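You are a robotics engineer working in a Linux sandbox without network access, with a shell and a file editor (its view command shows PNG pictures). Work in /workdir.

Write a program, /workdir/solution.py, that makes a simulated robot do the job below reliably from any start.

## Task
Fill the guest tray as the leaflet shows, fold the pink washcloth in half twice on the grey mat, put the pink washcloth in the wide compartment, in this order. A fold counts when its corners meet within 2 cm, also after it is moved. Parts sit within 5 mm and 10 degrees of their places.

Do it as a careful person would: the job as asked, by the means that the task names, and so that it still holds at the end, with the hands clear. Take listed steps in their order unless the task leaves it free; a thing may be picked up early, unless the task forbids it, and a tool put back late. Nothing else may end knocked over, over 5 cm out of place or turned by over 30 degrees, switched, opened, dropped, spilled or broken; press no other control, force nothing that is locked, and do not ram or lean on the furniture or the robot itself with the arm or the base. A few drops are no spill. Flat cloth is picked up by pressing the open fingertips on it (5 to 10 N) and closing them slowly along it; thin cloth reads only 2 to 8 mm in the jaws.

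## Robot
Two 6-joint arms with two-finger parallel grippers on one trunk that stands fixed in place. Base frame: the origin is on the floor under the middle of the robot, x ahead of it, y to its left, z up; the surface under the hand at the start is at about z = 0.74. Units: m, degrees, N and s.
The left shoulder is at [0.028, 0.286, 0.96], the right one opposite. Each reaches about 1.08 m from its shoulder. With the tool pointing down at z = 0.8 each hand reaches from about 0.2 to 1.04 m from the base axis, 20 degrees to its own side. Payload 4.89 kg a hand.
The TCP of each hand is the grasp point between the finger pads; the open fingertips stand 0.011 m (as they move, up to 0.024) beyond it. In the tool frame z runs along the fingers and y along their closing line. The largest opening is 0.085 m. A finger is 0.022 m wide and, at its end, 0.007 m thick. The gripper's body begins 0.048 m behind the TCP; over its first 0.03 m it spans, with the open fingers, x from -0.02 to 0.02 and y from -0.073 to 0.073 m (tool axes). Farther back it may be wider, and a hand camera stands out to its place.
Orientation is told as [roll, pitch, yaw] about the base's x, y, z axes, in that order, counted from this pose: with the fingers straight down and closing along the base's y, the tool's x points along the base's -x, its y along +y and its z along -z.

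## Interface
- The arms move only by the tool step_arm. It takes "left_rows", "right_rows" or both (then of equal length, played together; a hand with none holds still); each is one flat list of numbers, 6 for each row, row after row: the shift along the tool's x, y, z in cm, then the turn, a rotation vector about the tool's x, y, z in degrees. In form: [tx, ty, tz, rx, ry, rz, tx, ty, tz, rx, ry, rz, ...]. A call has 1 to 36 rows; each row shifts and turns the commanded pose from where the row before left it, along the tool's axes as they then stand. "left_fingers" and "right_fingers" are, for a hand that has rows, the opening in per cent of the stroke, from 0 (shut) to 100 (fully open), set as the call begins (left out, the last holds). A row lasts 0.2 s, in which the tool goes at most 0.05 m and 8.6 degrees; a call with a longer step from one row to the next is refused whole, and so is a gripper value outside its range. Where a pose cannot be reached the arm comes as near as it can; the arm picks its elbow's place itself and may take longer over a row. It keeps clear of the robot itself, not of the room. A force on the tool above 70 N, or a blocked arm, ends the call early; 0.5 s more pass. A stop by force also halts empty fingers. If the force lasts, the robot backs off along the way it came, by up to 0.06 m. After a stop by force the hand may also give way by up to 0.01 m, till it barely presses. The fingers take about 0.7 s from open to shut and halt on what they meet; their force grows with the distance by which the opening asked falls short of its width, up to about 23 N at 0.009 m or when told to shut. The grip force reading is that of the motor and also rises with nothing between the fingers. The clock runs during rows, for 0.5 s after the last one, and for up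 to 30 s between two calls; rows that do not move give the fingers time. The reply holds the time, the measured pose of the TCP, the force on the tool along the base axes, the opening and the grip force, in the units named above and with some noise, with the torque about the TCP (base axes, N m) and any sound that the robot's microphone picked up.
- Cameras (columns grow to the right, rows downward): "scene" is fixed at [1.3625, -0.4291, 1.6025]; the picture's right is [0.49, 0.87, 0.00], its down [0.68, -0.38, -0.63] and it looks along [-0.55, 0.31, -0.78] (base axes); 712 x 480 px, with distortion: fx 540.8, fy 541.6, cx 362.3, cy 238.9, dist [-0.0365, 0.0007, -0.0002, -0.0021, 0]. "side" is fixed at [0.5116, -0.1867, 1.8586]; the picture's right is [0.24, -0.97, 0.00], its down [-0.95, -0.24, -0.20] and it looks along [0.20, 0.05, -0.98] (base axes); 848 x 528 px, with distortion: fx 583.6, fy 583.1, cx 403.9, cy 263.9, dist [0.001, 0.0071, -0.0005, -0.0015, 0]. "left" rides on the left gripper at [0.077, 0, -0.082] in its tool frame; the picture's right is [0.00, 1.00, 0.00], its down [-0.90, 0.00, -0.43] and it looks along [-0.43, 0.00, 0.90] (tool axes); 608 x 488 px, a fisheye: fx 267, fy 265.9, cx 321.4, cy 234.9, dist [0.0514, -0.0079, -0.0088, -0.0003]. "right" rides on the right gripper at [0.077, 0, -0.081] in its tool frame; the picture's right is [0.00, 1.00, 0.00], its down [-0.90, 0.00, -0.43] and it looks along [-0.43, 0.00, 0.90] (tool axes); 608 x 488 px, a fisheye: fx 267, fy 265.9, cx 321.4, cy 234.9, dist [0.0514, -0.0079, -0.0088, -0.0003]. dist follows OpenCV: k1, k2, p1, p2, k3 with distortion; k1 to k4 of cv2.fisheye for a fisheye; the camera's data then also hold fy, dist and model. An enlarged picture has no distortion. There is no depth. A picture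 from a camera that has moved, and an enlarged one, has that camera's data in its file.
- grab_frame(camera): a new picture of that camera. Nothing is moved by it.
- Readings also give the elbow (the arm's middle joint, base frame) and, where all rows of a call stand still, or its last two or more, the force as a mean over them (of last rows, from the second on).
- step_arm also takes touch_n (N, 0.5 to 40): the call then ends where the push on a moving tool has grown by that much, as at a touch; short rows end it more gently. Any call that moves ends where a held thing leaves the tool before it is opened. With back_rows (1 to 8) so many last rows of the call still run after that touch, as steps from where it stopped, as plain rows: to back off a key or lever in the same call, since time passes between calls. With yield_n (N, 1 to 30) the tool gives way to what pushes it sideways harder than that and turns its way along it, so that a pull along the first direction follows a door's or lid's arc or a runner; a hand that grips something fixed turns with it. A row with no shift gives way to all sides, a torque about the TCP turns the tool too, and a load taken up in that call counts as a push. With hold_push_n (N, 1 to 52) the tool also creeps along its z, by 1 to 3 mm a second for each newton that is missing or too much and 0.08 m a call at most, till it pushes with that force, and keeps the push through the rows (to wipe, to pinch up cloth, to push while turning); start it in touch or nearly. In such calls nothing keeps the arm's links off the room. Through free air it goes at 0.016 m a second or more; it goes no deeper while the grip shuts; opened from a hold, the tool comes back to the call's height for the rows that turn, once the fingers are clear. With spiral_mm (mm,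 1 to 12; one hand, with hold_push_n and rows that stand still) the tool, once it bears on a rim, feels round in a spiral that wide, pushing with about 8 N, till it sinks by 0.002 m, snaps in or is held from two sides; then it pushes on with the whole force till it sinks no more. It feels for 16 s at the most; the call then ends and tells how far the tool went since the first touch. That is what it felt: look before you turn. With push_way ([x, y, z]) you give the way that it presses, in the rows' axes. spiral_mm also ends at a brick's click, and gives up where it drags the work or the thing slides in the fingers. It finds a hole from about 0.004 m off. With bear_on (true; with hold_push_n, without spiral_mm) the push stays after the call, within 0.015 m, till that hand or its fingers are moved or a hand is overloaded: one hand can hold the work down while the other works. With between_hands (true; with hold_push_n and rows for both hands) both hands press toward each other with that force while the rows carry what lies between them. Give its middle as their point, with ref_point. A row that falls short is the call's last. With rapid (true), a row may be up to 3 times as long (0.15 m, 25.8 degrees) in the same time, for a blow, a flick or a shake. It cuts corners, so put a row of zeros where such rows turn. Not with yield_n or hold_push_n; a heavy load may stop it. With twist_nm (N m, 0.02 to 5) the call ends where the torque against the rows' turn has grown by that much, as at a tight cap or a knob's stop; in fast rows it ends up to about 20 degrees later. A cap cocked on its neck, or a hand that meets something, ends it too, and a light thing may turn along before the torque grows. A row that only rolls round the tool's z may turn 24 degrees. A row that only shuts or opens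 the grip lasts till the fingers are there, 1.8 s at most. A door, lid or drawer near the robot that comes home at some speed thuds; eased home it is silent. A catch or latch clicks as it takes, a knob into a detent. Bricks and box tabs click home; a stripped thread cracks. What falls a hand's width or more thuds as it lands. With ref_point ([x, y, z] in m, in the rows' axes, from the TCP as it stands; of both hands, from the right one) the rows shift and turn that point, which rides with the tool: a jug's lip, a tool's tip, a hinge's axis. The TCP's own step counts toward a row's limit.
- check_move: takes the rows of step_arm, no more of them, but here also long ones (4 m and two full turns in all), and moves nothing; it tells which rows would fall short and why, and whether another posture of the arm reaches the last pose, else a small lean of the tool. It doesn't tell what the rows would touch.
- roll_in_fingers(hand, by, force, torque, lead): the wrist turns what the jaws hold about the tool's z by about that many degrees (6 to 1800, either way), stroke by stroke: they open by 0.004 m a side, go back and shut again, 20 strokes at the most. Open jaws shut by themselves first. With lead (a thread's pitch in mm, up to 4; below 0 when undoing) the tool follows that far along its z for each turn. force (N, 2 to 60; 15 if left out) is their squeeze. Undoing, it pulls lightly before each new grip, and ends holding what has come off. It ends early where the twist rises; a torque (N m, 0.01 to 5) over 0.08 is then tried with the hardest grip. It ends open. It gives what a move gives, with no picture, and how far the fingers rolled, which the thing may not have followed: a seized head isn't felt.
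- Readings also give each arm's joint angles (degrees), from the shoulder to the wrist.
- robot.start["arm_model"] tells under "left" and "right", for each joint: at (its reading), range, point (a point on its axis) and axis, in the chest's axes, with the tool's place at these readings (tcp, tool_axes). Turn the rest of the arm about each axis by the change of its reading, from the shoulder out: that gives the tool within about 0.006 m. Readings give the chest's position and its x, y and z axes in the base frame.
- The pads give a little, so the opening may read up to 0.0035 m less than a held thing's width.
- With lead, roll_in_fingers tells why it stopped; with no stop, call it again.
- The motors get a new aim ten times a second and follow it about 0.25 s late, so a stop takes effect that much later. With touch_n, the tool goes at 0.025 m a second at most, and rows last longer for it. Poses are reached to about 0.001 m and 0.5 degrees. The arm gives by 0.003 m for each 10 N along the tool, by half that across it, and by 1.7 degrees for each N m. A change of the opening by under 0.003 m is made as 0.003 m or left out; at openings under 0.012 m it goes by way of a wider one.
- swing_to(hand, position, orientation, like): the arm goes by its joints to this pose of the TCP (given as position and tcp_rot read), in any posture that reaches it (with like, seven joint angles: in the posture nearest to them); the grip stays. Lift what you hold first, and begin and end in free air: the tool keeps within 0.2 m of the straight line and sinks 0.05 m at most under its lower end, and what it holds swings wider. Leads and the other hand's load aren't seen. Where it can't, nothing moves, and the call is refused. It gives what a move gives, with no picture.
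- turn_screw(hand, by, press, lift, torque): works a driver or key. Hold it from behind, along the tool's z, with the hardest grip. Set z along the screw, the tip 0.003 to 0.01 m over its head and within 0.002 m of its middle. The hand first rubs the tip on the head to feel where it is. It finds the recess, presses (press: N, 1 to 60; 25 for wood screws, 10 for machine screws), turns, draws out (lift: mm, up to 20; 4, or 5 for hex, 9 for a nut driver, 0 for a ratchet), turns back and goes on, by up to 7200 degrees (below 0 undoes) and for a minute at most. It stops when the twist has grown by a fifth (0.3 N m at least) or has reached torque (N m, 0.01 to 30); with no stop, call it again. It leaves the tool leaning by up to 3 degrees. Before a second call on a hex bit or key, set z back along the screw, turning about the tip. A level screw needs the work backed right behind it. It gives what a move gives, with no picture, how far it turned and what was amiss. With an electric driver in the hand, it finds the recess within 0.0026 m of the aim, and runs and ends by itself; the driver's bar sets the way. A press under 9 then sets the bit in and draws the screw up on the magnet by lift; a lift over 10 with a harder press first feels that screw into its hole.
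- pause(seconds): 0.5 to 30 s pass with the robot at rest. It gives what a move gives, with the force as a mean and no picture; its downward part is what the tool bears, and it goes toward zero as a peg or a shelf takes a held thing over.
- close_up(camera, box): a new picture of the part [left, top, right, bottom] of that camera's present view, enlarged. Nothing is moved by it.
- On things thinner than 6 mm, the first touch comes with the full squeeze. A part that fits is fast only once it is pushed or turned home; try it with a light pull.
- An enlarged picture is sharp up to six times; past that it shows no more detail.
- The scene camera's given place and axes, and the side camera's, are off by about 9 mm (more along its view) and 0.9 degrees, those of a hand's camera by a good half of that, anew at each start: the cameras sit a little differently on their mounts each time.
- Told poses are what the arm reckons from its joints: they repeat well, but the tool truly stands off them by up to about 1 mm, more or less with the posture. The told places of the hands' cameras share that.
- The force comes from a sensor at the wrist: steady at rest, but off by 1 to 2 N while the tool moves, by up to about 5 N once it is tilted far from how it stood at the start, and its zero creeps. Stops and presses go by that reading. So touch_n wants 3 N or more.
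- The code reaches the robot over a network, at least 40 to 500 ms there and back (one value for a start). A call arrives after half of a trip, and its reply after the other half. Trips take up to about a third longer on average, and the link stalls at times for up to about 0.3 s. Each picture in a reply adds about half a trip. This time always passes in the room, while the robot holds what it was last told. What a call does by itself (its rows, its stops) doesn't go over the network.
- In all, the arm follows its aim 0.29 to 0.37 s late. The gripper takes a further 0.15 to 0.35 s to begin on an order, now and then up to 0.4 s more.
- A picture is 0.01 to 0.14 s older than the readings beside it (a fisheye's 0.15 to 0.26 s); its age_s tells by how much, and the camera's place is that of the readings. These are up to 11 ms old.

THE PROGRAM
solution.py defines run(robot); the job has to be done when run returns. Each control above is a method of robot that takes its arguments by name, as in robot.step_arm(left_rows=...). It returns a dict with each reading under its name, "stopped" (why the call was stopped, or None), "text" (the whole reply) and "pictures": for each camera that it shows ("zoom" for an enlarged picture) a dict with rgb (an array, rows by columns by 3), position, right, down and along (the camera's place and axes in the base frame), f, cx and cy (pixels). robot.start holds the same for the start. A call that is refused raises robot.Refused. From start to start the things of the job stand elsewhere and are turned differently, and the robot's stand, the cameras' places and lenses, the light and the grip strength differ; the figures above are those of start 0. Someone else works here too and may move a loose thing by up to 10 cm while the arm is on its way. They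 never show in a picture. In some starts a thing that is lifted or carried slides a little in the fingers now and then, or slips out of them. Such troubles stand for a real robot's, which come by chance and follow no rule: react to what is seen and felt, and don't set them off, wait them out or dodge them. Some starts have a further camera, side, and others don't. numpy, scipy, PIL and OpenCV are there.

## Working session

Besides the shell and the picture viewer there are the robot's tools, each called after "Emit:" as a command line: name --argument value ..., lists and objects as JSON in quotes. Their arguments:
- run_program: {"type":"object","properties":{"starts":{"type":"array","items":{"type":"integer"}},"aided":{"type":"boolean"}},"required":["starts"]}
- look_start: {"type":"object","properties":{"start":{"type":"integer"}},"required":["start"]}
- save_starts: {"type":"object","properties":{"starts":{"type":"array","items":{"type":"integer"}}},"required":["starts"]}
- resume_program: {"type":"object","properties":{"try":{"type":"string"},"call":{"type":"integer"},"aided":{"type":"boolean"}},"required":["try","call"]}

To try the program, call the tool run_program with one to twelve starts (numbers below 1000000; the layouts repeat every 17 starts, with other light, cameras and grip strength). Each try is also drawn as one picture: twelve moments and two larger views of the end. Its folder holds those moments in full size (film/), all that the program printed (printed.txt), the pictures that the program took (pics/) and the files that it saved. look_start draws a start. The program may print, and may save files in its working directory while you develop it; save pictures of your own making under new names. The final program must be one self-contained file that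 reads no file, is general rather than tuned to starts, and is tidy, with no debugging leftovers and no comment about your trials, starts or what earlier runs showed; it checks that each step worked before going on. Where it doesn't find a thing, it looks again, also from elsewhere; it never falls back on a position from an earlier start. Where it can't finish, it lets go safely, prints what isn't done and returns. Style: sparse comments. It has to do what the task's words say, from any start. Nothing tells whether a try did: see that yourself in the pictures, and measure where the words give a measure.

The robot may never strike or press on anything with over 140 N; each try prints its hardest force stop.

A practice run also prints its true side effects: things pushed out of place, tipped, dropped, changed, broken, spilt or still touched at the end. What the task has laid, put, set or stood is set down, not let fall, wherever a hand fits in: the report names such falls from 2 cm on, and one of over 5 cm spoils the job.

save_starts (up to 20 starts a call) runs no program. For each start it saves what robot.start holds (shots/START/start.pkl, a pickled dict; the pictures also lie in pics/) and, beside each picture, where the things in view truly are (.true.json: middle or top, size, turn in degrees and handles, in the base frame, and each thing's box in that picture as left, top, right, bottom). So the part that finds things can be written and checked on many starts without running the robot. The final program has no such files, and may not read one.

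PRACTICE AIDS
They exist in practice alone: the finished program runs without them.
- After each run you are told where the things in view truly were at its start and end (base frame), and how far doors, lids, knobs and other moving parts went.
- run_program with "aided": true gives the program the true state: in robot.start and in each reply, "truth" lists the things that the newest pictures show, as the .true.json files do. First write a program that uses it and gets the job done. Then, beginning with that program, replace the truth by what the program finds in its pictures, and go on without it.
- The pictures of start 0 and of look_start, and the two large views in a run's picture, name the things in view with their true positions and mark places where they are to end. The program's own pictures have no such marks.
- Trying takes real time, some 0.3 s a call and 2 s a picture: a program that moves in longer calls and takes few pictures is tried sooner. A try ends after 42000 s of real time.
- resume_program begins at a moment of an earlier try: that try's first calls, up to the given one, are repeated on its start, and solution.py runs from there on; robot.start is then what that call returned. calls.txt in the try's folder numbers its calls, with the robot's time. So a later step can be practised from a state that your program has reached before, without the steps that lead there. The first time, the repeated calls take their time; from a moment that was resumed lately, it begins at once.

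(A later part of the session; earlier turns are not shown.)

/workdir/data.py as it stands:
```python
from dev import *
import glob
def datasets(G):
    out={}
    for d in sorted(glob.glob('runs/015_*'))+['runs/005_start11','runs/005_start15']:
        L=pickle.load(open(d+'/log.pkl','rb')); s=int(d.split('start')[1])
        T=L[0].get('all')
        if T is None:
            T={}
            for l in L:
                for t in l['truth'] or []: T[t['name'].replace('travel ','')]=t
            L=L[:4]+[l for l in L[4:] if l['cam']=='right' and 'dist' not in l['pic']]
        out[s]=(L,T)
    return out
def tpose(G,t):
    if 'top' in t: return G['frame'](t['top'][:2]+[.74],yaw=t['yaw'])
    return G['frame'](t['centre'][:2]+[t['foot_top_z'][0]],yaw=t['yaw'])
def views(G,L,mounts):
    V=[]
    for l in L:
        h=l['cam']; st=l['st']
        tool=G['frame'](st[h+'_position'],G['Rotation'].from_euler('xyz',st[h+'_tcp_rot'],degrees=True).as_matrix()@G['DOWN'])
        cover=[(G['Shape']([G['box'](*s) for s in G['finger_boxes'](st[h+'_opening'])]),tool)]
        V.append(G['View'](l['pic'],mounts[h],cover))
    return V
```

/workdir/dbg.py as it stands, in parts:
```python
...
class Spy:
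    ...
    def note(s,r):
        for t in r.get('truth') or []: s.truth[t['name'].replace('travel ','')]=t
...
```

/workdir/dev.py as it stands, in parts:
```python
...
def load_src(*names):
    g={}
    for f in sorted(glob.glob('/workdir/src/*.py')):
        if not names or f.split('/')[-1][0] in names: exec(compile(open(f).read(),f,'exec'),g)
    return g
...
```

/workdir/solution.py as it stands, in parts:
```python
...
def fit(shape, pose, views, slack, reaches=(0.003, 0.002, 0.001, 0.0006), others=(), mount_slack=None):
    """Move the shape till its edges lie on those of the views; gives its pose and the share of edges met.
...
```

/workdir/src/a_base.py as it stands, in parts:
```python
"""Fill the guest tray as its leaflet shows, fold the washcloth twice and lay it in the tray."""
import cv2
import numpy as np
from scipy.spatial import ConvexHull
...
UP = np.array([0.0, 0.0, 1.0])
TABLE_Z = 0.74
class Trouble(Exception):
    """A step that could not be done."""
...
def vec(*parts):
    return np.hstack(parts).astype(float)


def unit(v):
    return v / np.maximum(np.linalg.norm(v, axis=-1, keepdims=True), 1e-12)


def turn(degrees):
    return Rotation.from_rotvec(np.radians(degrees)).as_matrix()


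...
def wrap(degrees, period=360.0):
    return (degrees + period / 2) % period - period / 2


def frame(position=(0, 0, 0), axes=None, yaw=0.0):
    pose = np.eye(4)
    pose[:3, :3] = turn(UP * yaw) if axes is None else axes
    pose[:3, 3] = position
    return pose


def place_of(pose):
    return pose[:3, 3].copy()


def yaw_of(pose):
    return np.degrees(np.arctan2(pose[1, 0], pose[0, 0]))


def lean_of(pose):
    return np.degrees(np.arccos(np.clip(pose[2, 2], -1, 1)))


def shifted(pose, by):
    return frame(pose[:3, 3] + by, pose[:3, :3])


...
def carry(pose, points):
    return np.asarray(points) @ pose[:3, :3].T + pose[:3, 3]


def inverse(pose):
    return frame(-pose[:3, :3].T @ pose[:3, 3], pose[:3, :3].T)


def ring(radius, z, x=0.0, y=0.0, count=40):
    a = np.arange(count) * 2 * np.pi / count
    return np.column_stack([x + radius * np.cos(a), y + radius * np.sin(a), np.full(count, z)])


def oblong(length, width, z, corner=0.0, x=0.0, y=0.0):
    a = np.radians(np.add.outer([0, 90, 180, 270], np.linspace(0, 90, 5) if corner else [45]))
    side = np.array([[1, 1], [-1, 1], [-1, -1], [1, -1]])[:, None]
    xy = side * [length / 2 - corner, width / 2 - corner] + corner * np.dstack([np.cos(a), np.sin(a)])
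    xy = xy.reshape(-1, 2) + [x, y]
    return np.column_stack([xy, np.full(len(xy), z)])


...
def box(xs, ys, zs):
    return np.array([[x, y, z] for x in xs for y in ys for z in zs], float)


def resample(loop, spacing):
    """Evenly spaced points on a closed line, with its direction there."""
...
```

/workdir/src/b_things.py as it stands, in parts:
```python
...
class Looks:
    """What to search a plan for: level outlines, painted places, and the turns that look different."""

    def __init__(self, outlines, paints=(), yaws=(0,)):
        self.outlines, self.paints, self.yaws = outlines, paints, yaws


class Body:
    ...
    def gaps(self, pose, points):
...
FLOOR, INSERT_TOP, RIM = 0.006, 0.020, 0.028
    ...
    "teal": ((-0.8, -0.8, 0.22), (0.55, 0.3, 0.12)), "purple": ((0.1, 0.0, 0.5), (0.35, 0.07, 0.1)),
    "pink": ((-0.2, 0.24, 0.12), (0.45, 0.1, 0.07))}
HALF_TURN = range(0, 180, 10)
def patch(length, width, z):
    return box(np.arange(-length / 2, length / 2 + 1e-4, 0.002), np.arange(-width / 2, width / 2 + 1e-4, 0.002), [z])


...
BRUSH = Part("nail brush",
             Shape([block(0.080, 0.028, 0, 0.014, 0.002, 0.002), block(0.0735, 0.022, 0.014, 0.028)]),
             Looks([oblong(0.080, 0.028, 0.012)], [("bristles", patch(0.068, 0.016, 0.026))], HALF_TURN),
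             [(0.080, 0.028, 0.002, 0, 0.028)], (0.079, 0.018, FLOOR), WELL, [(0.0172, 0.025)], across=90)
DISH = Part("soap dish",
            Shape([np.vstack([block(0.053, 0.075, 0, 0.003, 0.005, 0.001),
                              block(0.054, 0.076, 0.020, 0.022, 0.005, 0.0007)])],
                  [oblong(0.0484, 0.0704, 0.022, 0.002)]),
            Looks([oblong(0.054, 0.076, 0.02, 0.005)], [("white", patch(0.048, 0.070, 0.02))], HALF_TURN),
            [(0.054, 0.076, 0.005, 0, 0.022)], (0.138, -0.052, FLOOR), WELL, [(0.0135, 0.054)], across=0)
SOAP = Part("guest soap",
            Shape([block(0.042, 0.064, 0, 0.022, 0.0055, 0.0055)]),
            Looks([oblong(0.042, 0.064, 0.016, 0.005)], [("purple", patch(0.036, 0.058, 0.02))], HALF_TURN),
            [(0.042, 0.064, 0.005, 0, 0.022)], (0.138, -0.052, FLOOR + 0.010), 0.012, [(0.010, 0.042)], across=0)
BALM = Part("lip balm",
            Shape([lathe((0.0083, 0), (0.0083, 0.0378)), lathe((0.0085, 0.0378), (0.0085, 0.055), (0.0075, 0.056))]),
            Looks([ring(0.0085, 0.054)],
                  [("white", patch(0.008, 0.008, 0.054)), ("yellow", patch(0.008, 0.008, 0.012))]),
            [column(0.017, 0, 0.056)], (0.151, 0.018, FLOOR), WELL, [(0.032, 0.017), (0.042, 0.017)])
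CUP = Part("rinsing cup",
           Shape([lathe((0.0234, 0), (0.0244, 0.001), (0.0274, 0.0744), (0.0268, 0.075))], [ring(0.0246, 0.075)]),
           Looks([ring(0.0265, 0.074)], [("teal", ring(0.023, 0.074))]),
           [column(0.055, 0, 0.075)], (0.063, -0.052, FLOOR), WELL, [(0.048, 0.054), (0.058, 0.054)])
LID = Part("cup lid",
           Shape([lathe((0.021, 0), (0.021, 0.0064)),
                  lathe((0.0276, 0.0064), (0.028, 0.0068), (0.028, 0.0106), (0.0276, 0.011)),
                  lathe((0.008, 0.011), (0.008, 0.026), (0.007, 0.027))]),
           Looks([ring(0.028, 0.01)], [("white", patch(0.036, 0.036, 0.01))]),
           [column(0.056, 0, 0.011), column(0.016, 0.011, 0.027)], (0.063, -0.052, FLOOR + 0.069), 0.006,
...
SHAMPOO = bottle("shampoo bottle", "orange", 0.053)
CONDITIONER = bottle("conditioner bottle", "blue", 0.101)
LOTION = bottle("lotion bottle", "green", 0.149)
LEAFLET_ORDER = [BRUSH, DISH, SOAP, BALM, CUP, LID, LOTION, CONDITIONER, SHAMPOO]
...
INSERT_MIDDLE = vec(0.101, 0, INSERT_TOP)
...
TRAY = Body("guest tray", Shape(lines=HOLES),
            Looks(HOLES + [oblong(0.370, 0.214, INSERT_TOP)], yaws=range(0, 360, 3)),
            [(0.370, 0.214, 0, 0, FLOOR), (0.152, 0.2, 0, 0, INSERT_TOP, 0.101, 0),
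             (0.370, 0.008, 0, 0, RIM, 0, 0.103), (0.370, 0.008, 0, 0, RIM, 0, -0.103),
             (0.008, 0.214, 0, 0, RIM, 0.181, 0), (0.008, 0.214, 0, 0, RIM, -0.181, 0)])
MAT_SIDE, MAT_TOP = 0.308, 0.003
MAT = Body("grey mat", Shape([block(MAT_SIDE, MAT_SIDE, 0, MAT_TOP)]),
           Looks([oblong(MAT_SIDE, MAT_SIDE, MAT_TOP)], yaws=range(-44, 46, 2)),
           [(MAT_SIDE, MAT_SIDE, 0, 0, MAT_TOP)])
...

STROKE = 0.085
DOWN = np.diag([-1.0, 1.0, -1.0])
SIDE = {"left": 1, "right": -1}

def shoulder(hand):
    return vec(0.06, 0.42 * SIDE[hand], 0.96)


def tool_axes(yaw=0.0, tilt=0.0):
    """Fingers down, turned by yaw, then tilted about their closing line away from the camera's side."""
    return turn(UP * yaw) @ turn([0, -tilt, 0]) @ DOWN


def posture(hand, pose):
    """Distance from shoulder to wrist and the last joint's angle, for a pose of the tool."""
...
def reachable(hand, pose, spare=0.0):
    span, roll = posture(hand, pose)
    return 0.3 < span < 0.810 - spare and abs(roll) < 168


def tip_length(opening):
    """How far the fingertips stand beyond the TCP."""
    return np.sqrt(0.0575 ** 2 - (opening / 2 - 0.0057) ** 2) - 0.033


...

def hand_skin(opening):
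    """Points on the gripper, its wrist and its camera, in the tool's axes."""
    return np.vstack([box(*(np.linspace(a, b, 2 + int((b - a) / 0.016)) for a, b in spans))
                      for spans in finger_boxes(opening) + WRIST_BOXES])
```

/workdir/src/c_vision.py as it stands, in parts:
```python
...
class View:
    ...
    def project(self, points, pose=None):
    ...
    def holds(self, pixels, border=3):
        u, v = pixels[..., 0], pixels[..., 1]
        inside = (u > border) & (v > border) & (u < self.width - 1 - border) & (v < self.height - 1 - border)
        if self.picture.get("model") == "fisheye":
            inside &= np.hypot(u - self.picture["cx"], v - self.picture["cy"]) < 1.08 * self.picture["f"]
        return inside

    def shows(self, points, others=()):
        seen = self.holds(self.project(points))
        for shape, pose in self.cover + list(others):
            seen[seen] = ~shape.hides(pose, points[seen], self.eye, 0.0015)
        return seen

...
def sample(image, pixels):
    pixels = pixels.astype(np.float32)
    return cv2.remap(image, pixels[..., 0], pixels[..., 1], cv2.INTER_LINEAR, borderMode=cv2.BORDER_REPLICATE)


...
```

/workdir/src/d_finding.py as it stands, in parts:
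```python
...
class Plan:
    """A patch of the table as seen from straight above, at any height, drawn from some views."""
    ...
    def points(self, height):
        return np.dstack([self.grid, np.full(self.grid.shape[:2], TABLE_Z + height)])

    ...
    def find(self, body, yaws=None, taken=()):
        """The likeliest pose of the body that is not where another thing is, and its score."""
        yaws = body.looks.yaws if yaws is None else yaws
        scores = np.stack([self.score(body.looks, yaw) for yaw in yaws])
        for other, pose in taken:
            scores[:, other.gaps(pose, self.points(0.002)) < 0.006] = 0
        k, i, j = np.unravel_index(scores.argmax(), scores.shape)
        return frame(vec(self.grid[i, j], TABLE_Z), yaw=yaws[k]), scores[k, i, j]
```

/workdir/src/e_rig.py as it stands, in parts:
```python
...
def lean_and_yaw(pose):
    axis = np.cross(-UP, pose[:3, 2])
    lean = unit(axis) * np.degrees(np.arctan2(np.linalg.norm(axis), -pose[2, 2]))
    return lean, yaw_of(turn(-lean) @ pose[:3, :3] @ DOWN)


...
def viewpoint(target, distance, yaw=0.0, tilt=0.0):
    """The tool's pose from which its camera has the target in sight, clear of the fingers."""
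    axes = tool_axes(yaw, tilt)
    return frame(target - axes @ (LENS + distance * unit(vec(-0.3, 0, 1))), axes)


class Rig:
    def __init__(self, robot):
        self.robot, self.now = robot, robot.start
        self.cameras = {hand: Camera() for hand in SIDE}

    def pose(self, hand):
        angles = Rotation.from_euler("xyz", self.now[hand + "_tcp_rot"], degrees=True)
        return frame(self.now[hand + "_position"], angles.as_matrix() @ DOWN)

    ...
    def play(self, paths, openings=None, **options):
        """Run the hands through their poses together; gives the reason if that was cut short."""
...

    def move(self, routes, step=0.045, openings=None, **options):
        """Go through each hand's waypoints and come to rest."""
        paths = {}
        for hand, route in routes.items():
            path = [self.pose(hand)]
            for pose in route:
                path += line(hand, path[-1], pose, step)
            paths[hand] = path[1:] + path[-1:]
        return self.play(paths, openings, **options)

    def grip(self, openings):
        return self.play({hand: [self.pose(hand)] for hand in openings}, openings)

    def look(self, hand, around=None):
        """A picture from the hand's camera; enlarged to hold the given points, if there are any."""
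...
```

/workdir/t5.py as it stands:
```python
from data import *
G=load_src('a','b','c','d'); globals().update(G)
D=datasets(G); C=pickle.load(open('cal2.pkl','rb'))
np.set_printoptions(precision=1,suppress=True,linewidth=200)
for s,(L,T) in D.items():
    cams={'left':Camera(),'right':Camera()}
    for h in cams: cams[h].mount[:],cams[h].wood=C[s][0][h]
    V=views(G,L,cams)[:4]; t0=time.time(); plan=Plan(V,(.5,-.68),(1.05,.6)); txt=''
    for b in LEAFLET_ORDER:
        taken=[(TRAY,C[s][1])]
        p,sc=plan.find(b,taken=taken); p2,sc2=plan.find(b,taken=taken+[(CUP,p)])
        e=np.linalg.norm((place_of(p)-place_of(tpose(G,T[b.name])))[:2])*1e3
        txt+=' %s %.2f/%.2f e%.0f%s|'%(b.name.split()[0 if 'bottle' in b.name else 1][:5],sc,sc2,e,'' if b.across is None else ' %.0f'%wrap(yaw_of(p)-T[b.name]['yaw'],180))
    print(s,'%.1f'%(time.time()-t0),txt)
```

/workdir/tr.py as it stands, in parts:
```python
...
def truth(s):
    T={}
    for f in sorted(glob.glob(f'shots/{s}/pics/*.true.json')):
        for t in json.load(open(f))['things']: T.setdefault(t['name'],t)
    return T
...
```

View /workdir/v/s.png

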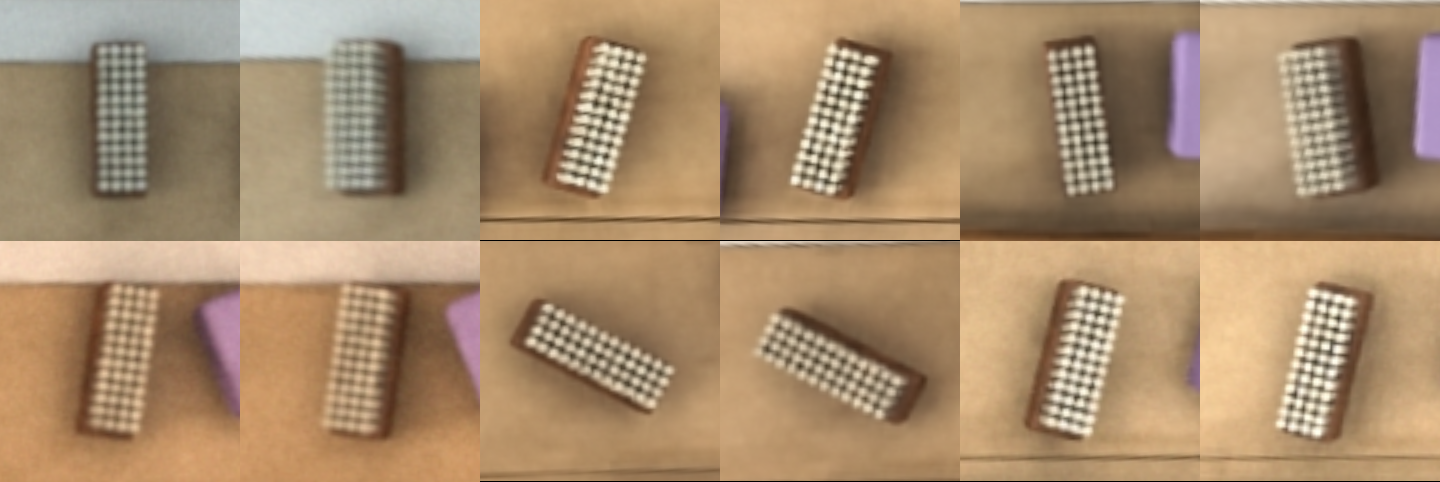

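```bash
cd /workdir && python3 - <<'E'
s=open('src/b_things.py').read()
s=s.replace('''    "pink": (''','''    "brown": ((-0.6, 0.16, 0.04), (0.35, 0.12, 0.12)), "pink": (''')
s=s.replace('''             Looks([oblong(0.080, 0.028, 0.012)], [("bristles", patch(0.068, 0.016, 0.026))], HALF_TURN),''',
'''             Looks([oblong(0.080, 0.028, 0.012)],
                   [("bristles", patch(0.068, 0.016, 0.026)), ("brown", resample(oblong(0.078, 0.026, 0.006), 0.002)[0])],
                   HALF_TURN),''')
s=s.replace("[(0.0172, 0.025)]","[(0.016, 0.025)]").replace("[(0.0135, 0.054)]","[(0.0155, 0.054)]").replace("(0.138, -0.052, FLOOR + 0.010), 0.012, [(0.010, 0.042)]","(0.138, -0.052, FLOOR + 0.012), 0.010, [(0.011, 0.042)]")
open('src/b_things.py','w').write(s)
s=open('src/e_rig.py').read()
s=s.replace('''class Rig:''','''def within_reach(hand, pose, pivot=None):
    """The pose, tilted away from the shoulder about the pivot as far as the arm needs."""
    pivot = place_of(pose) if pivot is None else pivot
    axis = unit(np.cross(pivot - shoulder(hand), UP))
    for tilt in range(45):
        tilted = frame(pivot, turn(axis * tilt)) @ shifted(pose, -pivot)
        if posture(hand, tilted)[0] < LONGEST - 0.004:
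            break
    return tilted


class Rig:''')
s=s.replace('''    def move(self, routes, step=0.045, openings=None, **options):''','''    def move(self, routes, step=0.045, openings=None, rest=1, **options):''').replace("path[1:] + path[-1:]","path[1:] + path[-1:] * rest")
s=s.replace('''    def grip(self''','''    def feel(self, hand, goal, step=0.002, force=4.5):
        """Creep straight to the goal, stopping at a touch."""
        start = place_of(self.pose(hand))
        count = int(np.linalg.norm(place_of(goal) - start) / step) + 1
        path = [frame(place, goal[:3, :3]) for place in np.linspace(start, place_of(goal), count + 1)[1:]]
        return self.play({hand: path + [goal]}, touch_n=force)

    def grip(self''')
open('src/e_rig.py','w').write(s)
s=open('src/b_things.py').read()
s=s.replace("STROKE = 0.085\n","STROKE, LONGEST = 0.085, 0.810\n").replace("0.3 < span < 0.810 - spare","0.3 < span < LONGEST - spare")
open('src/b_things.py','w').write(s)
E
cat > src/f_table.py <<'E'


# ---------------------------------------------------------------- what is where

TABLE_AREA = vec(0.5, -0.68), vec(1.05, 0.62)
ON_TABLE = vec(0.01, 0.01, 0.0005, 0, 0, 3)
MOUNT_SLACK = vec(0.004, 0.004, 0.006, 0.5, 0.5, 0.5)
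FIND_ORDER = [CUP, SOAP, LOTION, CONDITIONER, SHAMPOO, BALM, LID, DISH, BRUSH]
PARKED = {hand: frame((0.5, 0.52 * side, 1.05), tool_axes()) for hand, side in SIDE.items()}


class Table:
    """The poses of the tray, the mat and the parts, kept up by looking."""

    def __init__(self, rig):
        self.rig, self.at, self.seated = rig, {}, []

    def things(self, *but):
        poses = {**self.at, **{part: self.at[TRAY] @ part.seat for part in self.seated}}
        return [(body, pose) for body, pose in poses.items() if body not in but]

    def hiders(self, *but):
        return [(body.shape, pose) for body, pose in self.things(TRAY, MAT, *but)]

    def safe_height(self, *but):
        return max([TABLE_Z + 0.082] + [pose[2, 3] + body.height for body, pose in self.things(*but)]) + 0.02

    def clearance(self, points, *but):
        """How near the points come to the things, or to the leaflet that leans back behind the tray."""
        back = carry(self.at[TRAY], oblong(0.37, 0.214, 0))[:, 0].max() + 0.01
        least = (back + 0.36 * (points[:, 2] - TABLE_Z) - points[:, 0]).min()
        for body, pose in self.things(*but):
            if body is TRAY or np.linalg.norm(points[0, :2] - pose[:2, 3]) < 0.25:
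                least = min(least, body.gaps(pose, points).min())
        return least

    def sweep(self, x=0.78, tilt=0.0):
        views = {hand: [] for hand in SIDE}
        for y in (0.0, 0.26):
            self.rig.move({hand: [frame((x, y - 0.13 + 0.25 * side, 1.05), tool_axes(0, tilt))]
                           for hand, side in SIDE.items()})
            for hand in SIDE:
                views[hand].append(self.rig.look(hand))
        return views

    def survey(self):
        for x, tilt in ((0.78, 0), (0.72, 15), (0.66, 25)):
            views = self.sweep(x, tilt)
            both = views["left"] + views["right"]
            found = {body: Plan(views[hand], TABLE_AREA[0], TABLE_AREA[1] + [0.15, 0], 0.003).find(body)
                     for body, hand in ((TRAY, "right"), (MAT, "left"))}
            if min(score for _, score in found.values()) > 0.4:
                break
        else:
            raise Trouble("the tray and the mat were not both found")
        self.at = {body: pose for body, (pose, _) in found.items()}
        bare = box(np.arange(0.66, 1.0, 0.01), np.arange(-0.5, 0.5, 0.01), [TABLE_Z])
        bare = bare[np.all([body.gaps(pose, bare) > 0.01 for body, pose in self.things()], axis=0)]
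        for hand in SIDE:
            self.rig.cameras[hand].wood = np.median(np.vstack([
                sample(view.tones, view.project(bare[view.shows(bare) & (unit(view.eye - bare)[:, 2] > 0.7)])[None])[0]
                for view in views[hand]]), axis=0)
        self.calibrate("right", TRAY, oblong(0.17, 0.21, INSERT_TOP, 0, INSERT_MIDDLE[0]), 0.25)
        self.calibrate("left", MAT, oblong(MAT_SIDE + 0.02, MAT_SIDE + 0.02, MAT_TOP), 0.32)
        self.find_parts(both, *TABLE_AREA, FIND_ORDER)

    def calibrate(self, hand, body, window, distance):
        """Look at the body from three sides, to learn how the hand's camera sits on its mount."""
        window, views, seen = carry(self.at[body], window), [], []
        heading = np.degrees(np.arctan2(*(window.mean(axis=0) - shoulder(hand))[1::-1]))
        for yaw, tilt in ((65, -5), (0, 25), (-65, -5)):
            pose = viewpoint(window.mean(axis=0), distance, heading + yaw, tilt)
            while posture(hand, pose)[0] > LONGEST - 0.02:
                pose = shifted(pose, -0.01 * turn(UP * heading)[:, 0])
            self.rig.move({hand: [pose], other(hand): [PARKED[other(hand)]]}, rest=3)
            view = self.rig.look(hand, window)
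            pose, _ = self.around(view, self.at[body], 0.24).find(body, yaw_of(self.at[body]) + np.arange(-2, 3))
            pose, share = fit(body.shape, pose, [view], vec(0.01, 0.01, 0.01, 1, 1, 3), (0.004, 0.002, 0.001))
            if share > 0.4:
                views.append(view)
                seen.append(pose)
        if len(views) < 2:
            raise Trouble(f"the {body.name} could not be measured")
        self.at[body], _ = fit(body.shape, self.at[body], views, ON_TABLE, (0.001, 0.002, 0.001, 0.0006),
                               mount_slack=MOUNT_SLACK, seen=seen)

    @staticmethod
    def around(view, pose, half):
        return Plan([view], pose[:2, 3] - half, pose[:2, 3] + half)

    def find_parts(self, views, low, high, parts):
        """Search an area for the parts and note where they are; gives those that were seen."""
        plan, seen = Plan(views, low, high), []
        for part in sorted(parts, key=FIND_ORDER.index):
            taken = self.things(MAT, *(p for p in parts if p not in seen))
            pose, score = plan.find(part, taken=taken)
            if score > part.looks.least:
                near = [view for view in views if unit(view.eye - place_of(pose))[2] > 0.6]
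                self.at[part] = fit(part.shape, pose, near, ON_TABLE, (0.003, 0.002))[0] if near else pose
                seen.append(part)
        return seen

    def review(self, view, middle):
        """Look for the loose parts near a place again, as someone may have moved them."""
        near = [body for body, pose in self.at.items()
                if isinstance(body, Part) and np.linalg.norm(pose[:2, 3] - middle[:2]) < 0.12]
        return self.find_parts([view], middle[:2] - 0.17, middle[:2] + 0.17, near)

    def refind_tray(self, view, others=()):
        others = self.hiders() + list(others)
        pose, share = fit(TRAY.shape, self.at[TRAY], [view], ON_TABLE * [0.2, 0.2, 1, 0, 0, 0.2], others=others)
        if share < 0.45:
            pose, _ = self.around(view, self.at[TRAY], 0.33).find(TRAY, yaw_of(self.at[TRAY]) + np.arange(-39, 40, 3))
            pose, share = fit(TRAY.shape, pose, [view], ON_TABLE, (0.005, 0.003, 0.002, 0.001), others)
            if share > 0.45:
                self.at[TRAY] = pose
        return share > 0.45
E
cat > src/g_parts.py <<'E'


# ---------------------------------------------------------------- filling the tray

class Mishap(Trouble):
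    """A step went wrong, but may be tried again after a new look."""


class Grasp:
    """A way to move a part: the tool's poses where it takes it and where it sets it down."""

    def __init__(self, hand, width, take, opening, put, goal):
        self.hand, self.width, self.take, self.opening, self.put, self.goal = hand, width, take, opening, put, goal


RELEASE = 0.006


def hold_pose(height, width, yaw, tilt):
    """The tool in a part's axes, with the lowest corner of the fingertips at that height."""
    axes = tool_axes(yaw, tilt)
    pad = height + 0.011 * abs(axes[2, 0]) - 0.010 * axes[2, 2]
    return frame(UP * pad + axes[:, 2] * (0.010 - tip_length(width)), axes)


class Filler:
    def __init__(self, rig, table):
        self.rig, self.table = rig, table

    def best_hold(self, hand, part, pose, hold, tilt, extras, least):
        """The cheapest way to have the hand at the part: (cost, tool's pose, opening)."""
        height, width = hold
        best, roll_now = (np.inf, None, None), posture(hand, self.rig.pose(hand))[1]
        for yaw in range(0, 360, 15) if part.across is None else (part.across - 90, part.across + 90):
            tool = pose @ hold_pose(height, width, yaw, tilt)
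            if not reachable(hand, tool, 0.008):
                continue
            for extra in extras:
                opening = min(width + extra, STROKE)
                skin = carry(tool, hand_skin(opening))
                room = min(self.table.clearance(skin, part), skin[:, 2].min() - TABLE_Z + 0.002)
                roll = posture(hand, tool)[1]
                cost = (max(0.008 - room, 0) * 1000 + (extras[0] - extra) * 300
                        + (abs(roll) + abs(roll - roll_now)) / 120)
                if room > least and cost < best[0]:
                    best = cost, tool, opening
        return best

    def plan(self, hand, part, goal):
        best, grasp = np.inf, None
        for rank, hold in enumerate(part.holds):
            for tilt in (0, 8, 16, -8, 24, -16, 32, -24):
                cost = 3 * rank + abs(tilt) / 5
                if cost < best:
                    taking, take, opening = self.best_hold(hand, part, self.table.at[part], hold, tilt, (0.02, 0.01), 0.002)
                    putting, put, _ = self.best_hold(hand, part, goal, hold, tilt, (RELEASE,), 0) if take is not None else (np.inf,) * 3
                    if cost + taking + putting < best:
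                        best, grasp = cost + taking + putting, Grasp(hand, hold[1], take, opening, put, goal)
        return grasp

    def free_spots(self, part):
        """Places on the table among the things, within both hands' reach, roomiest first."""
        corners = [carry(pose, body.skin)[:, :2] for body, pose in self.table.things()] + self.table.trodden
        planes = ConvexHull(np.vstack(corners)).equations
        spots = box(np.arange(0.6, 0.8, 0.01), np.arange(-0.2, 0.2, 0.01), [TABLE_Z])
        spots = spots[(spots[:, :2] @ planes[:, :2].T + planes[:, 2]).max(axis=1) < -0.02]
        room = np.min([body.gaps(pose, spots) for body, pose in self.table.things(part)], axis=0)
        order = np.argsort(np.abs(spots[:, 1]) * 0.05 - np.minimum(room, 0.07))
        return [frame(spots[k], yaw=yaw_of(self.table.at[part])) for k in order[:40:8] if room[k] > 0.03]

    def choose(self, part):
        """Straight into the tray if the right hand can do it, else to a spot from which it can."""
        grasp = self.plan("right", part, self.table.at[TRAY] @ part.seat)
        for spot in self.free_spots(part) if grasp is None else ():
            for hand in SIDE:
                grasp = grasp or self.plan(hand, part, spot)
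        if grasp is None:
            raise Trouble(f"no way was found to take the {part.name}")
        return grasp

    def aloft(self, hand, tool, below):
        """The pose raised till a point that far below it passes over everything."""
        return within_reach(hand, shifted(tool, UP * max(self.table.safe_height() + below - tool[2, 3], 0)))

    def travel(self, hand, tool, below=0.035, opening=None):
        route = [self.aloft(hand, self.rig.pose(hand), below), self.aloft(hand, tool, below)]
        stop = self.rig.move({hand: route, other(hand): [PARKED[other(hand)]]}, openings=opening and {hand: opening})
        if stop:
            raise Mishap(stop)

    def take(self, part):
        """Pick the part up; gives the grasp and the part's pose in the tool's axes."""
        rig, table = self.rig, self.table
        grasp = self.choose(part)
        for _ in range(4):
            hand, before = grasp.hand, table.at[part]
            self.travel(hand, grasp.take, opening=grasp.opening)
            if part not in table.review(rig.look(hand), place_of(before)):
                raise Mishap(f"the {part.name} is not where it was")
            last, grasp = grasp, self.choose(part)
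            if grasp.hand == hand and np.linalg.norm(place_of(table.at[part]) - place_of(before)) < 0.02:
                break
        self.travel(hand, grasp.take, opening=grasp.opening)
        rig.move({hand: [shifted(grasp.take, UP * (part.height - grasp.take[2, 3] + table.at[part][2, 3] + 0.035))]}, rest=0)
        if rig.feel(hand, grasp.take, 0.005):
            raise Mishap(f"the hand met something beside the {part.name}")
        view = rig.look(hand, carry(table.at[part], part.skin))
        pose, share = fit(part.shape, table.at[part], [view], ON_TABLE * [0.3, 0.3, 1, 0, 0, 1], others=table.hiders(part))
        note("at", part, pose, share, view)
        if share < 0.3:
            raise Mishap(f"the {part.name} is not between the fingers")
        rig.move({hand: [shifted(grasp.take, (place_of(pose) - place_of(table.at[part])) * [1, 1, 0])]})
        rig.grip({hand: grasp.width - 0.010})
        note("gripped", part, pose, rig.opening(hand))
        if abs(rig.opening(hand) - grasp.width) > 0.005:
            rig.grip({hand: grasp.opening})
            raise Mishap(f"the {part.name} was not gripped")
        table.trodden.append(carry(table.at.pop(part), part.skin)[:, :2])
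        held = inverse(rig.pose(hand)) @ pose
        return grasp, self.centred(part, held)

    @staticmethod
    def centred(part, held):
        """The jaws centre what they hold and turn flat sides to themselves."""
        held = shifted(held, vec(0, -carry(held, UP * part.holds[0][0])[1], 0))
        if part.across is not None:
            side = held[:3, :3] @ turn(UP * part.across)[:, 0]
            held = held @ frame(yaw=np.degrees(np.arcsin(np.cross(side, [0, np.sign(side[1]), 0]) @ held[:3, 2])))
        return held

    def aim(self, part, hand, held, goal):
        """The tool's pose that has the held part at the goal, with the least turn."""
        now = yaw_of(self.rig.pose(hand) @ held if self.wanted is None else self.wanted @ held)
        period = 180 if part.across is not None else 1e-6
        return goal @ frame(yaw=now - yaw_of(goal) - wrap(now - yaw_of(goal), period)) @ inverse(held)

    def move_part(self, part):
        rig, table = self.rig, self.table
        grasp, held = self.take(part)
        hand, into_tray = grasp.hand, grasp.goal[2, 3] > TABLE_Z + 0.001
        below = grasp.put[2, 3] - grasp.goal[2, 3] + 0.004
        self.wanted = grasp.put
        rig.move({hand: [shifted(rig.pose(hand), UP * 0.012)]}, rest=0)
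        self.travel(hand, grasp.put, below)
        goal = grasp.goal
        if into_tray:
            view = rig.look(hand)
            ok = table.refind_tray(view, [(part.shape, rig.pose(hand) @ held)])
            note("tray", TRAY, table.at[TRAY], ok, view)
            goal = table.at[TRAY] @ part.seat
        entry = part.entry if into_tray else 0
        rig.move({hand: [shifted(self.aim(part, hand, held, goal), UP * (entry + 0.006))]}, step=0.03, rest=3)
        if into_tray:
            tool = rig.pose(hand)
            view = rig.look(hand, np.vstack([carry(tool @ held, part.skin), carry(goal, ring(0.06, entry))]))
            pose, share = fit(part.shape, tool @ held, [view], vec(0.001, 0.001, 0.001, 1, 1, 1), others=table.hiders())
            note("held", part, tool @ held, 0)
            note("held fit", part, pose, share, view)
            held = inverse(tool) @ pose
            pose, share = fit(TRAY.shape, table.at[TRAY], [view], vec(0.002, 0.002, 0.0005, 0, 0, 0.3), (0.002, 0.001, 0.0006),
                              table.hiders() + [(part.shape, pose)])
            note("tray fit", TRAY, pose, share, view)
            goal = pose @ part.seat
            rig.move({hand: [shifted(self.aim(part, hand, held, goal), UP * (entry + 0.003))]})
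        tool = self.aim(part, hand, held, goal)
        rig.feel(hand, shifted(tool, -UP * 0.002), 0.0015)
        short = rig.pose(hand)[2, 3] - tool[2, 3]
        note("down", part, rig.pose(hand) @ held, short)
        if short > max(entry - 0.004, 0.004):
            way = (rig.pose(hand)[:3, :3].T @ -UP).round(4).tolist()
            rig.play({hand: [rig.pose(hand)] * 3}, hold_push_n=6, spiral_mm=3, push_way=way)
            note("spiral", part, rig.pose(hand) @ held, rig.pose(hand)[2, 3] - tool[2, 3], rig.now["text"])
        rig.grip({hand: grasp.width + RELEASE})
        if into_tray:
            table.seated.append(part)
        else:
            table.at[part] = rig.pose(hand) @ held
        rig.move({hand: [shifted(rig.pose(hand), UP * 0.015), self.aloft(hand, rig.pose(hand), 0.035)]})
        if into_tray:
            view = rig.look(hand, carry(goal, np.vstack([part.skin, ring(0.06, entry)])))
            pose, share = fit(part.shape, goal, [view], vec(0.002, 0.002, 0.002, 1, 1, 2), others=table.hiders(part))
            note("seated", part, pose, share, view)
        return into_tray

    def fill(self, parts=LEAFLET_ORDER):
        for part in parts:
            for _ in range(3):
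                if self.move_part(part):
                    break
E
python3 - <<'E'
s=open('/workdir/src/b_things.py').read()
s=s.replace('''def shoulder(hand):''','''def other(hand):
    return "left" if hand == "right" else "right"


def shoulder(hand):''')
s=s.replace('''    def __init__(self, outlines, paints=(), yaws=(0,)):
        self.outlines, self.paints, self.yaws = outlines, paints, yaws''','''    def __init__(self, outlines, paints=(), yaws=(0,), least=0.2):
        self.outlines, self.paints, self.yaws, self.least = outlines, paints, yaws, least''')
s=s.replace('''[("white", patch(0.048, 0.070, 0.02))], HALF_TURN)''','''[("white", patch(0.048, 0.070, 0.02))], HALF_TURN, 0.48)''').replace('''[("white", patch(0.036, 0.036, 0.01))])''','''[("white", patch(0.036, 0.036, 0.01))], least=0.55)''')
s=s.replace('''[("purple", patch(0.036, 0.058, 0.02))], HALF_TURN)''','''[("purple", patch(0.036, 0.058, 0.02))], HALF_TURN, 0.4)''').replace('''[("teal", ring(0.023, 0.074))])''','''[("teal", ring(0.023, 0.074))], least=0.4)''')
s=s.replace("def hand_skin(opening):","@lru_cache(None)\ndef hand_skin(opening):")
open('/workdir/src/b_things.py','w').write(s)
s=open('/workdir/src/a_base.py').read()
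s=s.replace("import cv2\n","from functools import lru_cache\n\nimport cv2\n")
open('/workdir/src/a_base.py','w').write(s)
s=open('/workdir/src/d_finding.py').read()
s=s.replace('''        for other, pose in taken:
            scores[:, other.gaps(''','''        for thing, pose in taken:
            scores[:, thing.gaps(''')
open('/workdir/src/d_finding.py','w').write(s)
s=open('/workdir/src/f_table.py').read()
s=s.replace("self.rig, self.at, self.seated = rig, {}, []","self.rig, self.at, self.seated, self.trodden = rig, {}, [], []")
open('/workdir/src/f_table.py','w').write(s)
E
python3 t5.py | cut -c1-60
cat > t7.py <<'E'
from data import *
from tr import truth
G=load_src(*'abcdefg'); globals().update(G)
class R:
    def pose(s,h): return frame((.78,-.3 if h=='right' else .3,1.0),tool_axes())
for s in range(17):
    T={k.replace('travel ',''):v for k,v in truth(s).items()}; tb=Table(R()); F=Filler(tb.rig,tb); txt=''; t0=time.time()
    miss=[b.name for b in [TRAY,MAT]+LEAFLET_ORDER if b.name not in T]
    if miss: print(s,miss); continue
    tb.at={b:tpose(G,T[b.name]) for b in [TRAY,MAT]+LEAFLET_ORDER}
    for p in LEAFLET_ORDER:
        for k in range(3):
            try: g=F.choose(p)
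            except Trouble as e: txt+=' !!'+p.name; tb.at.pop(p); tb.seated.append(p); break
            txt+=' %s %s t%d h%d y%d>%d'%(p.name.split()[0 if 'bottle' in p.name else 1][:4],g.hand[0],180-lean_of(g.take),(g.take[2,3]-.74)*1e3,lean_and_yaw(g.take)[1],lean_and_yaw(g.put)[1])
            tb.trodden.append(carry(tb.at.pop(p),p.skin)[:,:2])
            if g.goal[2,3]>.741: tb.seated.append(p); txt+='|'; break
            tb.at[p]=g.goal; txt+=str(g.goal[:2,3].round(2))
    print(s,'%.0fs'%(time.time()-t0),txt)
E
python3 t7.py
```

```text
17 5.3  brush 0.37/0.21 e1 -1| dish 0.70/0.44 e2 -1| soap 0.
18 5.1  brush 0.31/0.30 e2 -4| dish 0.72/0.34 e0 3| soap 0.7
19 5.2  brush 0.41/0.20 e1 2| dish 0.71/0.36 e0 -3| soap 0.8
20 5.4  brush 0.37/0.14 e4 -2| dish 0.73/0.32 e2 3| soap 0.8
21 5.0  brush 0.36/0.14 e2 -2| dish 0.66/0.32 e3 0| soap 0.7
22 5.2  brush 0.40/0.21 e3 4| dish 0.64/0.37 e1 -4| soap 0.7
23 5.1  brush 0.34/0.30 e2 -4| dish 0.74/0.34 e0 -2| soap 0.
26 5.1  brush 0.37/0.20 e3 0| dish 0.74/0.38 e1 -1| soap 0.7
27 5.2  brush 0.33/0.17 e1 -6| dish 0.74/0.34 e1 -5| soap 0.
29 5.1  brush 0.42/0.20 e1 4| dish 0.63/0.41 e2 -5| soap 0.7
30 5.0  brush 0.37/0.18 e3 2| dish 0.80/0.37 e1 -0| soap 0.7
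31 5.0  brush 0.38/0.18 e0 0| dish 0.68/0.33 e1 -3| soap 0.8
11 4.9  brush 0.34/0.33 e3 2| dish 0.77/0.41 e1 -4| soap 0.7
15 4.9  brush 0.33/0.14 e2 1| dish 0.72/0.32 e1 4| soap 0.80
0 0s  brus r t0 h40 y1>-85| dish r t32 h38 y0>4| soap r t0 h33 y-6>4| balm r t0 h56 y39>-10| cup r t0 h68 y23>4| lid r t0 h37 y-20>4| loti r t0 h59 y37>-10| cond r t0 h59 y27>-55| sham r t0 h59 y23>-55|
1 0s  brus r t0 h40 y-15>88| dish r t0 h35 y-23>-2| soap r t0 h33 y-6>-2| balm r t0 h56 y58>-2| cup r t0 h68 y30>-2| lid r t0 h37 y-18>-2| loti r t8 h61 y37>-2| cond r t7 h61 y37>-46| sham r t16 h61 y33>72|
2 0s  brus r t0 h40 y8>-91| dish r t0 h35 y72>-1| soap r t0 h33 y-3>-1| balm r t8 h57 y54>-15| cup r t0 h68 y45>-1| lid r t0 h37 y-17>-1| loti r t8 h61 y33>-15| cond r t7 h61 y24>-45| sham r t8 h61 y25>-45|
3 0s  brus r t0 h40 y-8>-85| dish r t0 h35 y77>4| soap r t0 h33 y22>4| balm r t0 h56 y24>-10| cup r t0 h68 y17>4| lid r t0 h37 y-17>4| loti r t8 h61 y38>-10| cond r t8 h61 y25>-40| sham r t32 h61 y39>-55|
4 1s  brus r t0 h40 y61>-84| !!soap dish soap r t0 h33 y18>5| balm r t0 h56 y21>-8| cup r t0 h68 y25>5| lid r t0 h37 y-7>5| loti r t7 h61 y46>-8| cond r t8 h61 y35>-39| sham r t8 h61 y31>-39|
5 0s  brus r t0 h40 y-14>84| dish r t0 h35 y23>-5| soap r t0 h33 y-17>-5| balm r t0 h56 y32>-5| cup r t0 h68 y23>9| lid r t0 h37 y-12>9| loti r t15 h61 y36>-5| cond r t8 h61 y35>-50| sham r t7 h61 y35>54|
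6 1s  brus r t0 h40 y-76>90| dish r t0 h35 y21>0| soap r t0 h33 y72>0| balm r t16 h58 y20>0| cup r t0 h68 y29>0| lid r t0 h37 y8>0| loti r t8 h61 y38>0| cond r t8 h61 y35>-44| sham r t15 h61 y25>75|
7 1s  brus r t0 h40 y86>-85| !!soap dish soap r t0 h33 y-16>4| balm r t8 h57 y34>-10| cup r t0 h68 y22>4| lid r t0 h37 y-6>4| loti r t0 h59 y20>-10| cond r t23 h62 y46>-55| sham r t0 h59 y32>-55|
8 1s  brus r t0 h40 y-7>88| dish r t0 h35 y24>-2| soap r t0 h33 y18>-2| balm l t0 h56 y8>-22[ 0.74 -0.03] balm r t0 h56 y23>-2| cup r t0 h68 y26>-2| lid r t0 h37 y-16>-2| loti r t8 h61 y32>-2| cond r t15 h61 y41>-62| sham r t15 h61 y37>-46|
9 0s  brus r t0 h40 y29>-81| dish r t23 h38 y0>-171| soap r t0 h33 y-28>8| balm r t0 h56 y-9>-5| cup r t0 h68 y12>-5| lid r t0 h37 y-21>-5| loti r t8 h61 y19>-5| cond r t8 h61 y31>-35| sham r t8 h61 y32>-35|
10 0s  brus r t8 h41 y6>88| dish r t0 h35 y104>-1| soap r t0 h33 y19>-1| balm r t15 h58 y42>12| cup r t8 h69 y18>-2| lid r t0 h37 y-3>-2| loti r t0 h59 y13>12| cond r t0 h59 y22>57| sham r t0 h59 y37>57|
11 0s  brus r t0 h40 y-12>-88| dish r t0 h35 y-35>1| soap r t0 h33 y26>1| balm l t0 h56 y2>-26[ 0.71 -0.16] balm r t0 h56 y18>-12| cup r t0 h68 y11>1| lid r t0 h37 y-4>1| loti r t8 h61 y18>-12| cond r t8 h61 y36>-42| sham r t8 h61 y24>-42|
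12 0s  brus r t0 h40 y-94>87| dish r t15 h38 y-5>-2| soap r t15 h35 y-11>-2| balm r t0 h56 y37>11| cup r t8 h69 y18>11| lid r t7 h38 y-17>11| loti r t8 h61 y41>11| cond r t0 h59 y25>56| sham r t0 h59 y29>56|
13 0s  brus r t0 h40 y-2>86| dish r t15 h38 y0>-3| soap r t15 h35 y-26>-3| balm r t0 h56 y37>10| cup r t23 h71 y49>10| lid r t7 h38 y-10>10| loti r t0 h59 y34>26| cond r t0 h59 y39>55| sham r t0 h59 y24>55|
14 0s  brus r t0 h40 y49>-85| dish r t16 h38 y2>4| soap r t0 h33 y-18>4| balm r t8 h57 y41>-10| cup r t0 h68 y22>4| lid r t0 h37 y-14>4| loti r t32 h61 y44>4| cond r t8 h61 y26>-40| sham r t8 h61 y45>-40|
15 1s  brus r t0 h40 y99>72| dish r t23 h38 y75>-17| soap r t24 h35 y2>162| balm r t23 h58 y36>12| cup r t15 h70 y23>-3| lid r t15 h39 y-13>-3| loti r t0 h59 y29>12| cond r t0 h59 y21>41| sham l t0 h59 y9>-20[0.68 0.  ] sham r t0 h59 y24>41|
16 0s  brus r t0 h40 y62>89| dish r t0 h35 y82>-1| soap r t0 h33 y-13>-1| balm r t0 h56 y-3>-1| cup r t0 h68 y19>14| lid r t0 h37 y-1>14| loti r t15 h61 y45>-1| cond r t8 h61 y34>-45| sham r t16 h61 y38>73|
```

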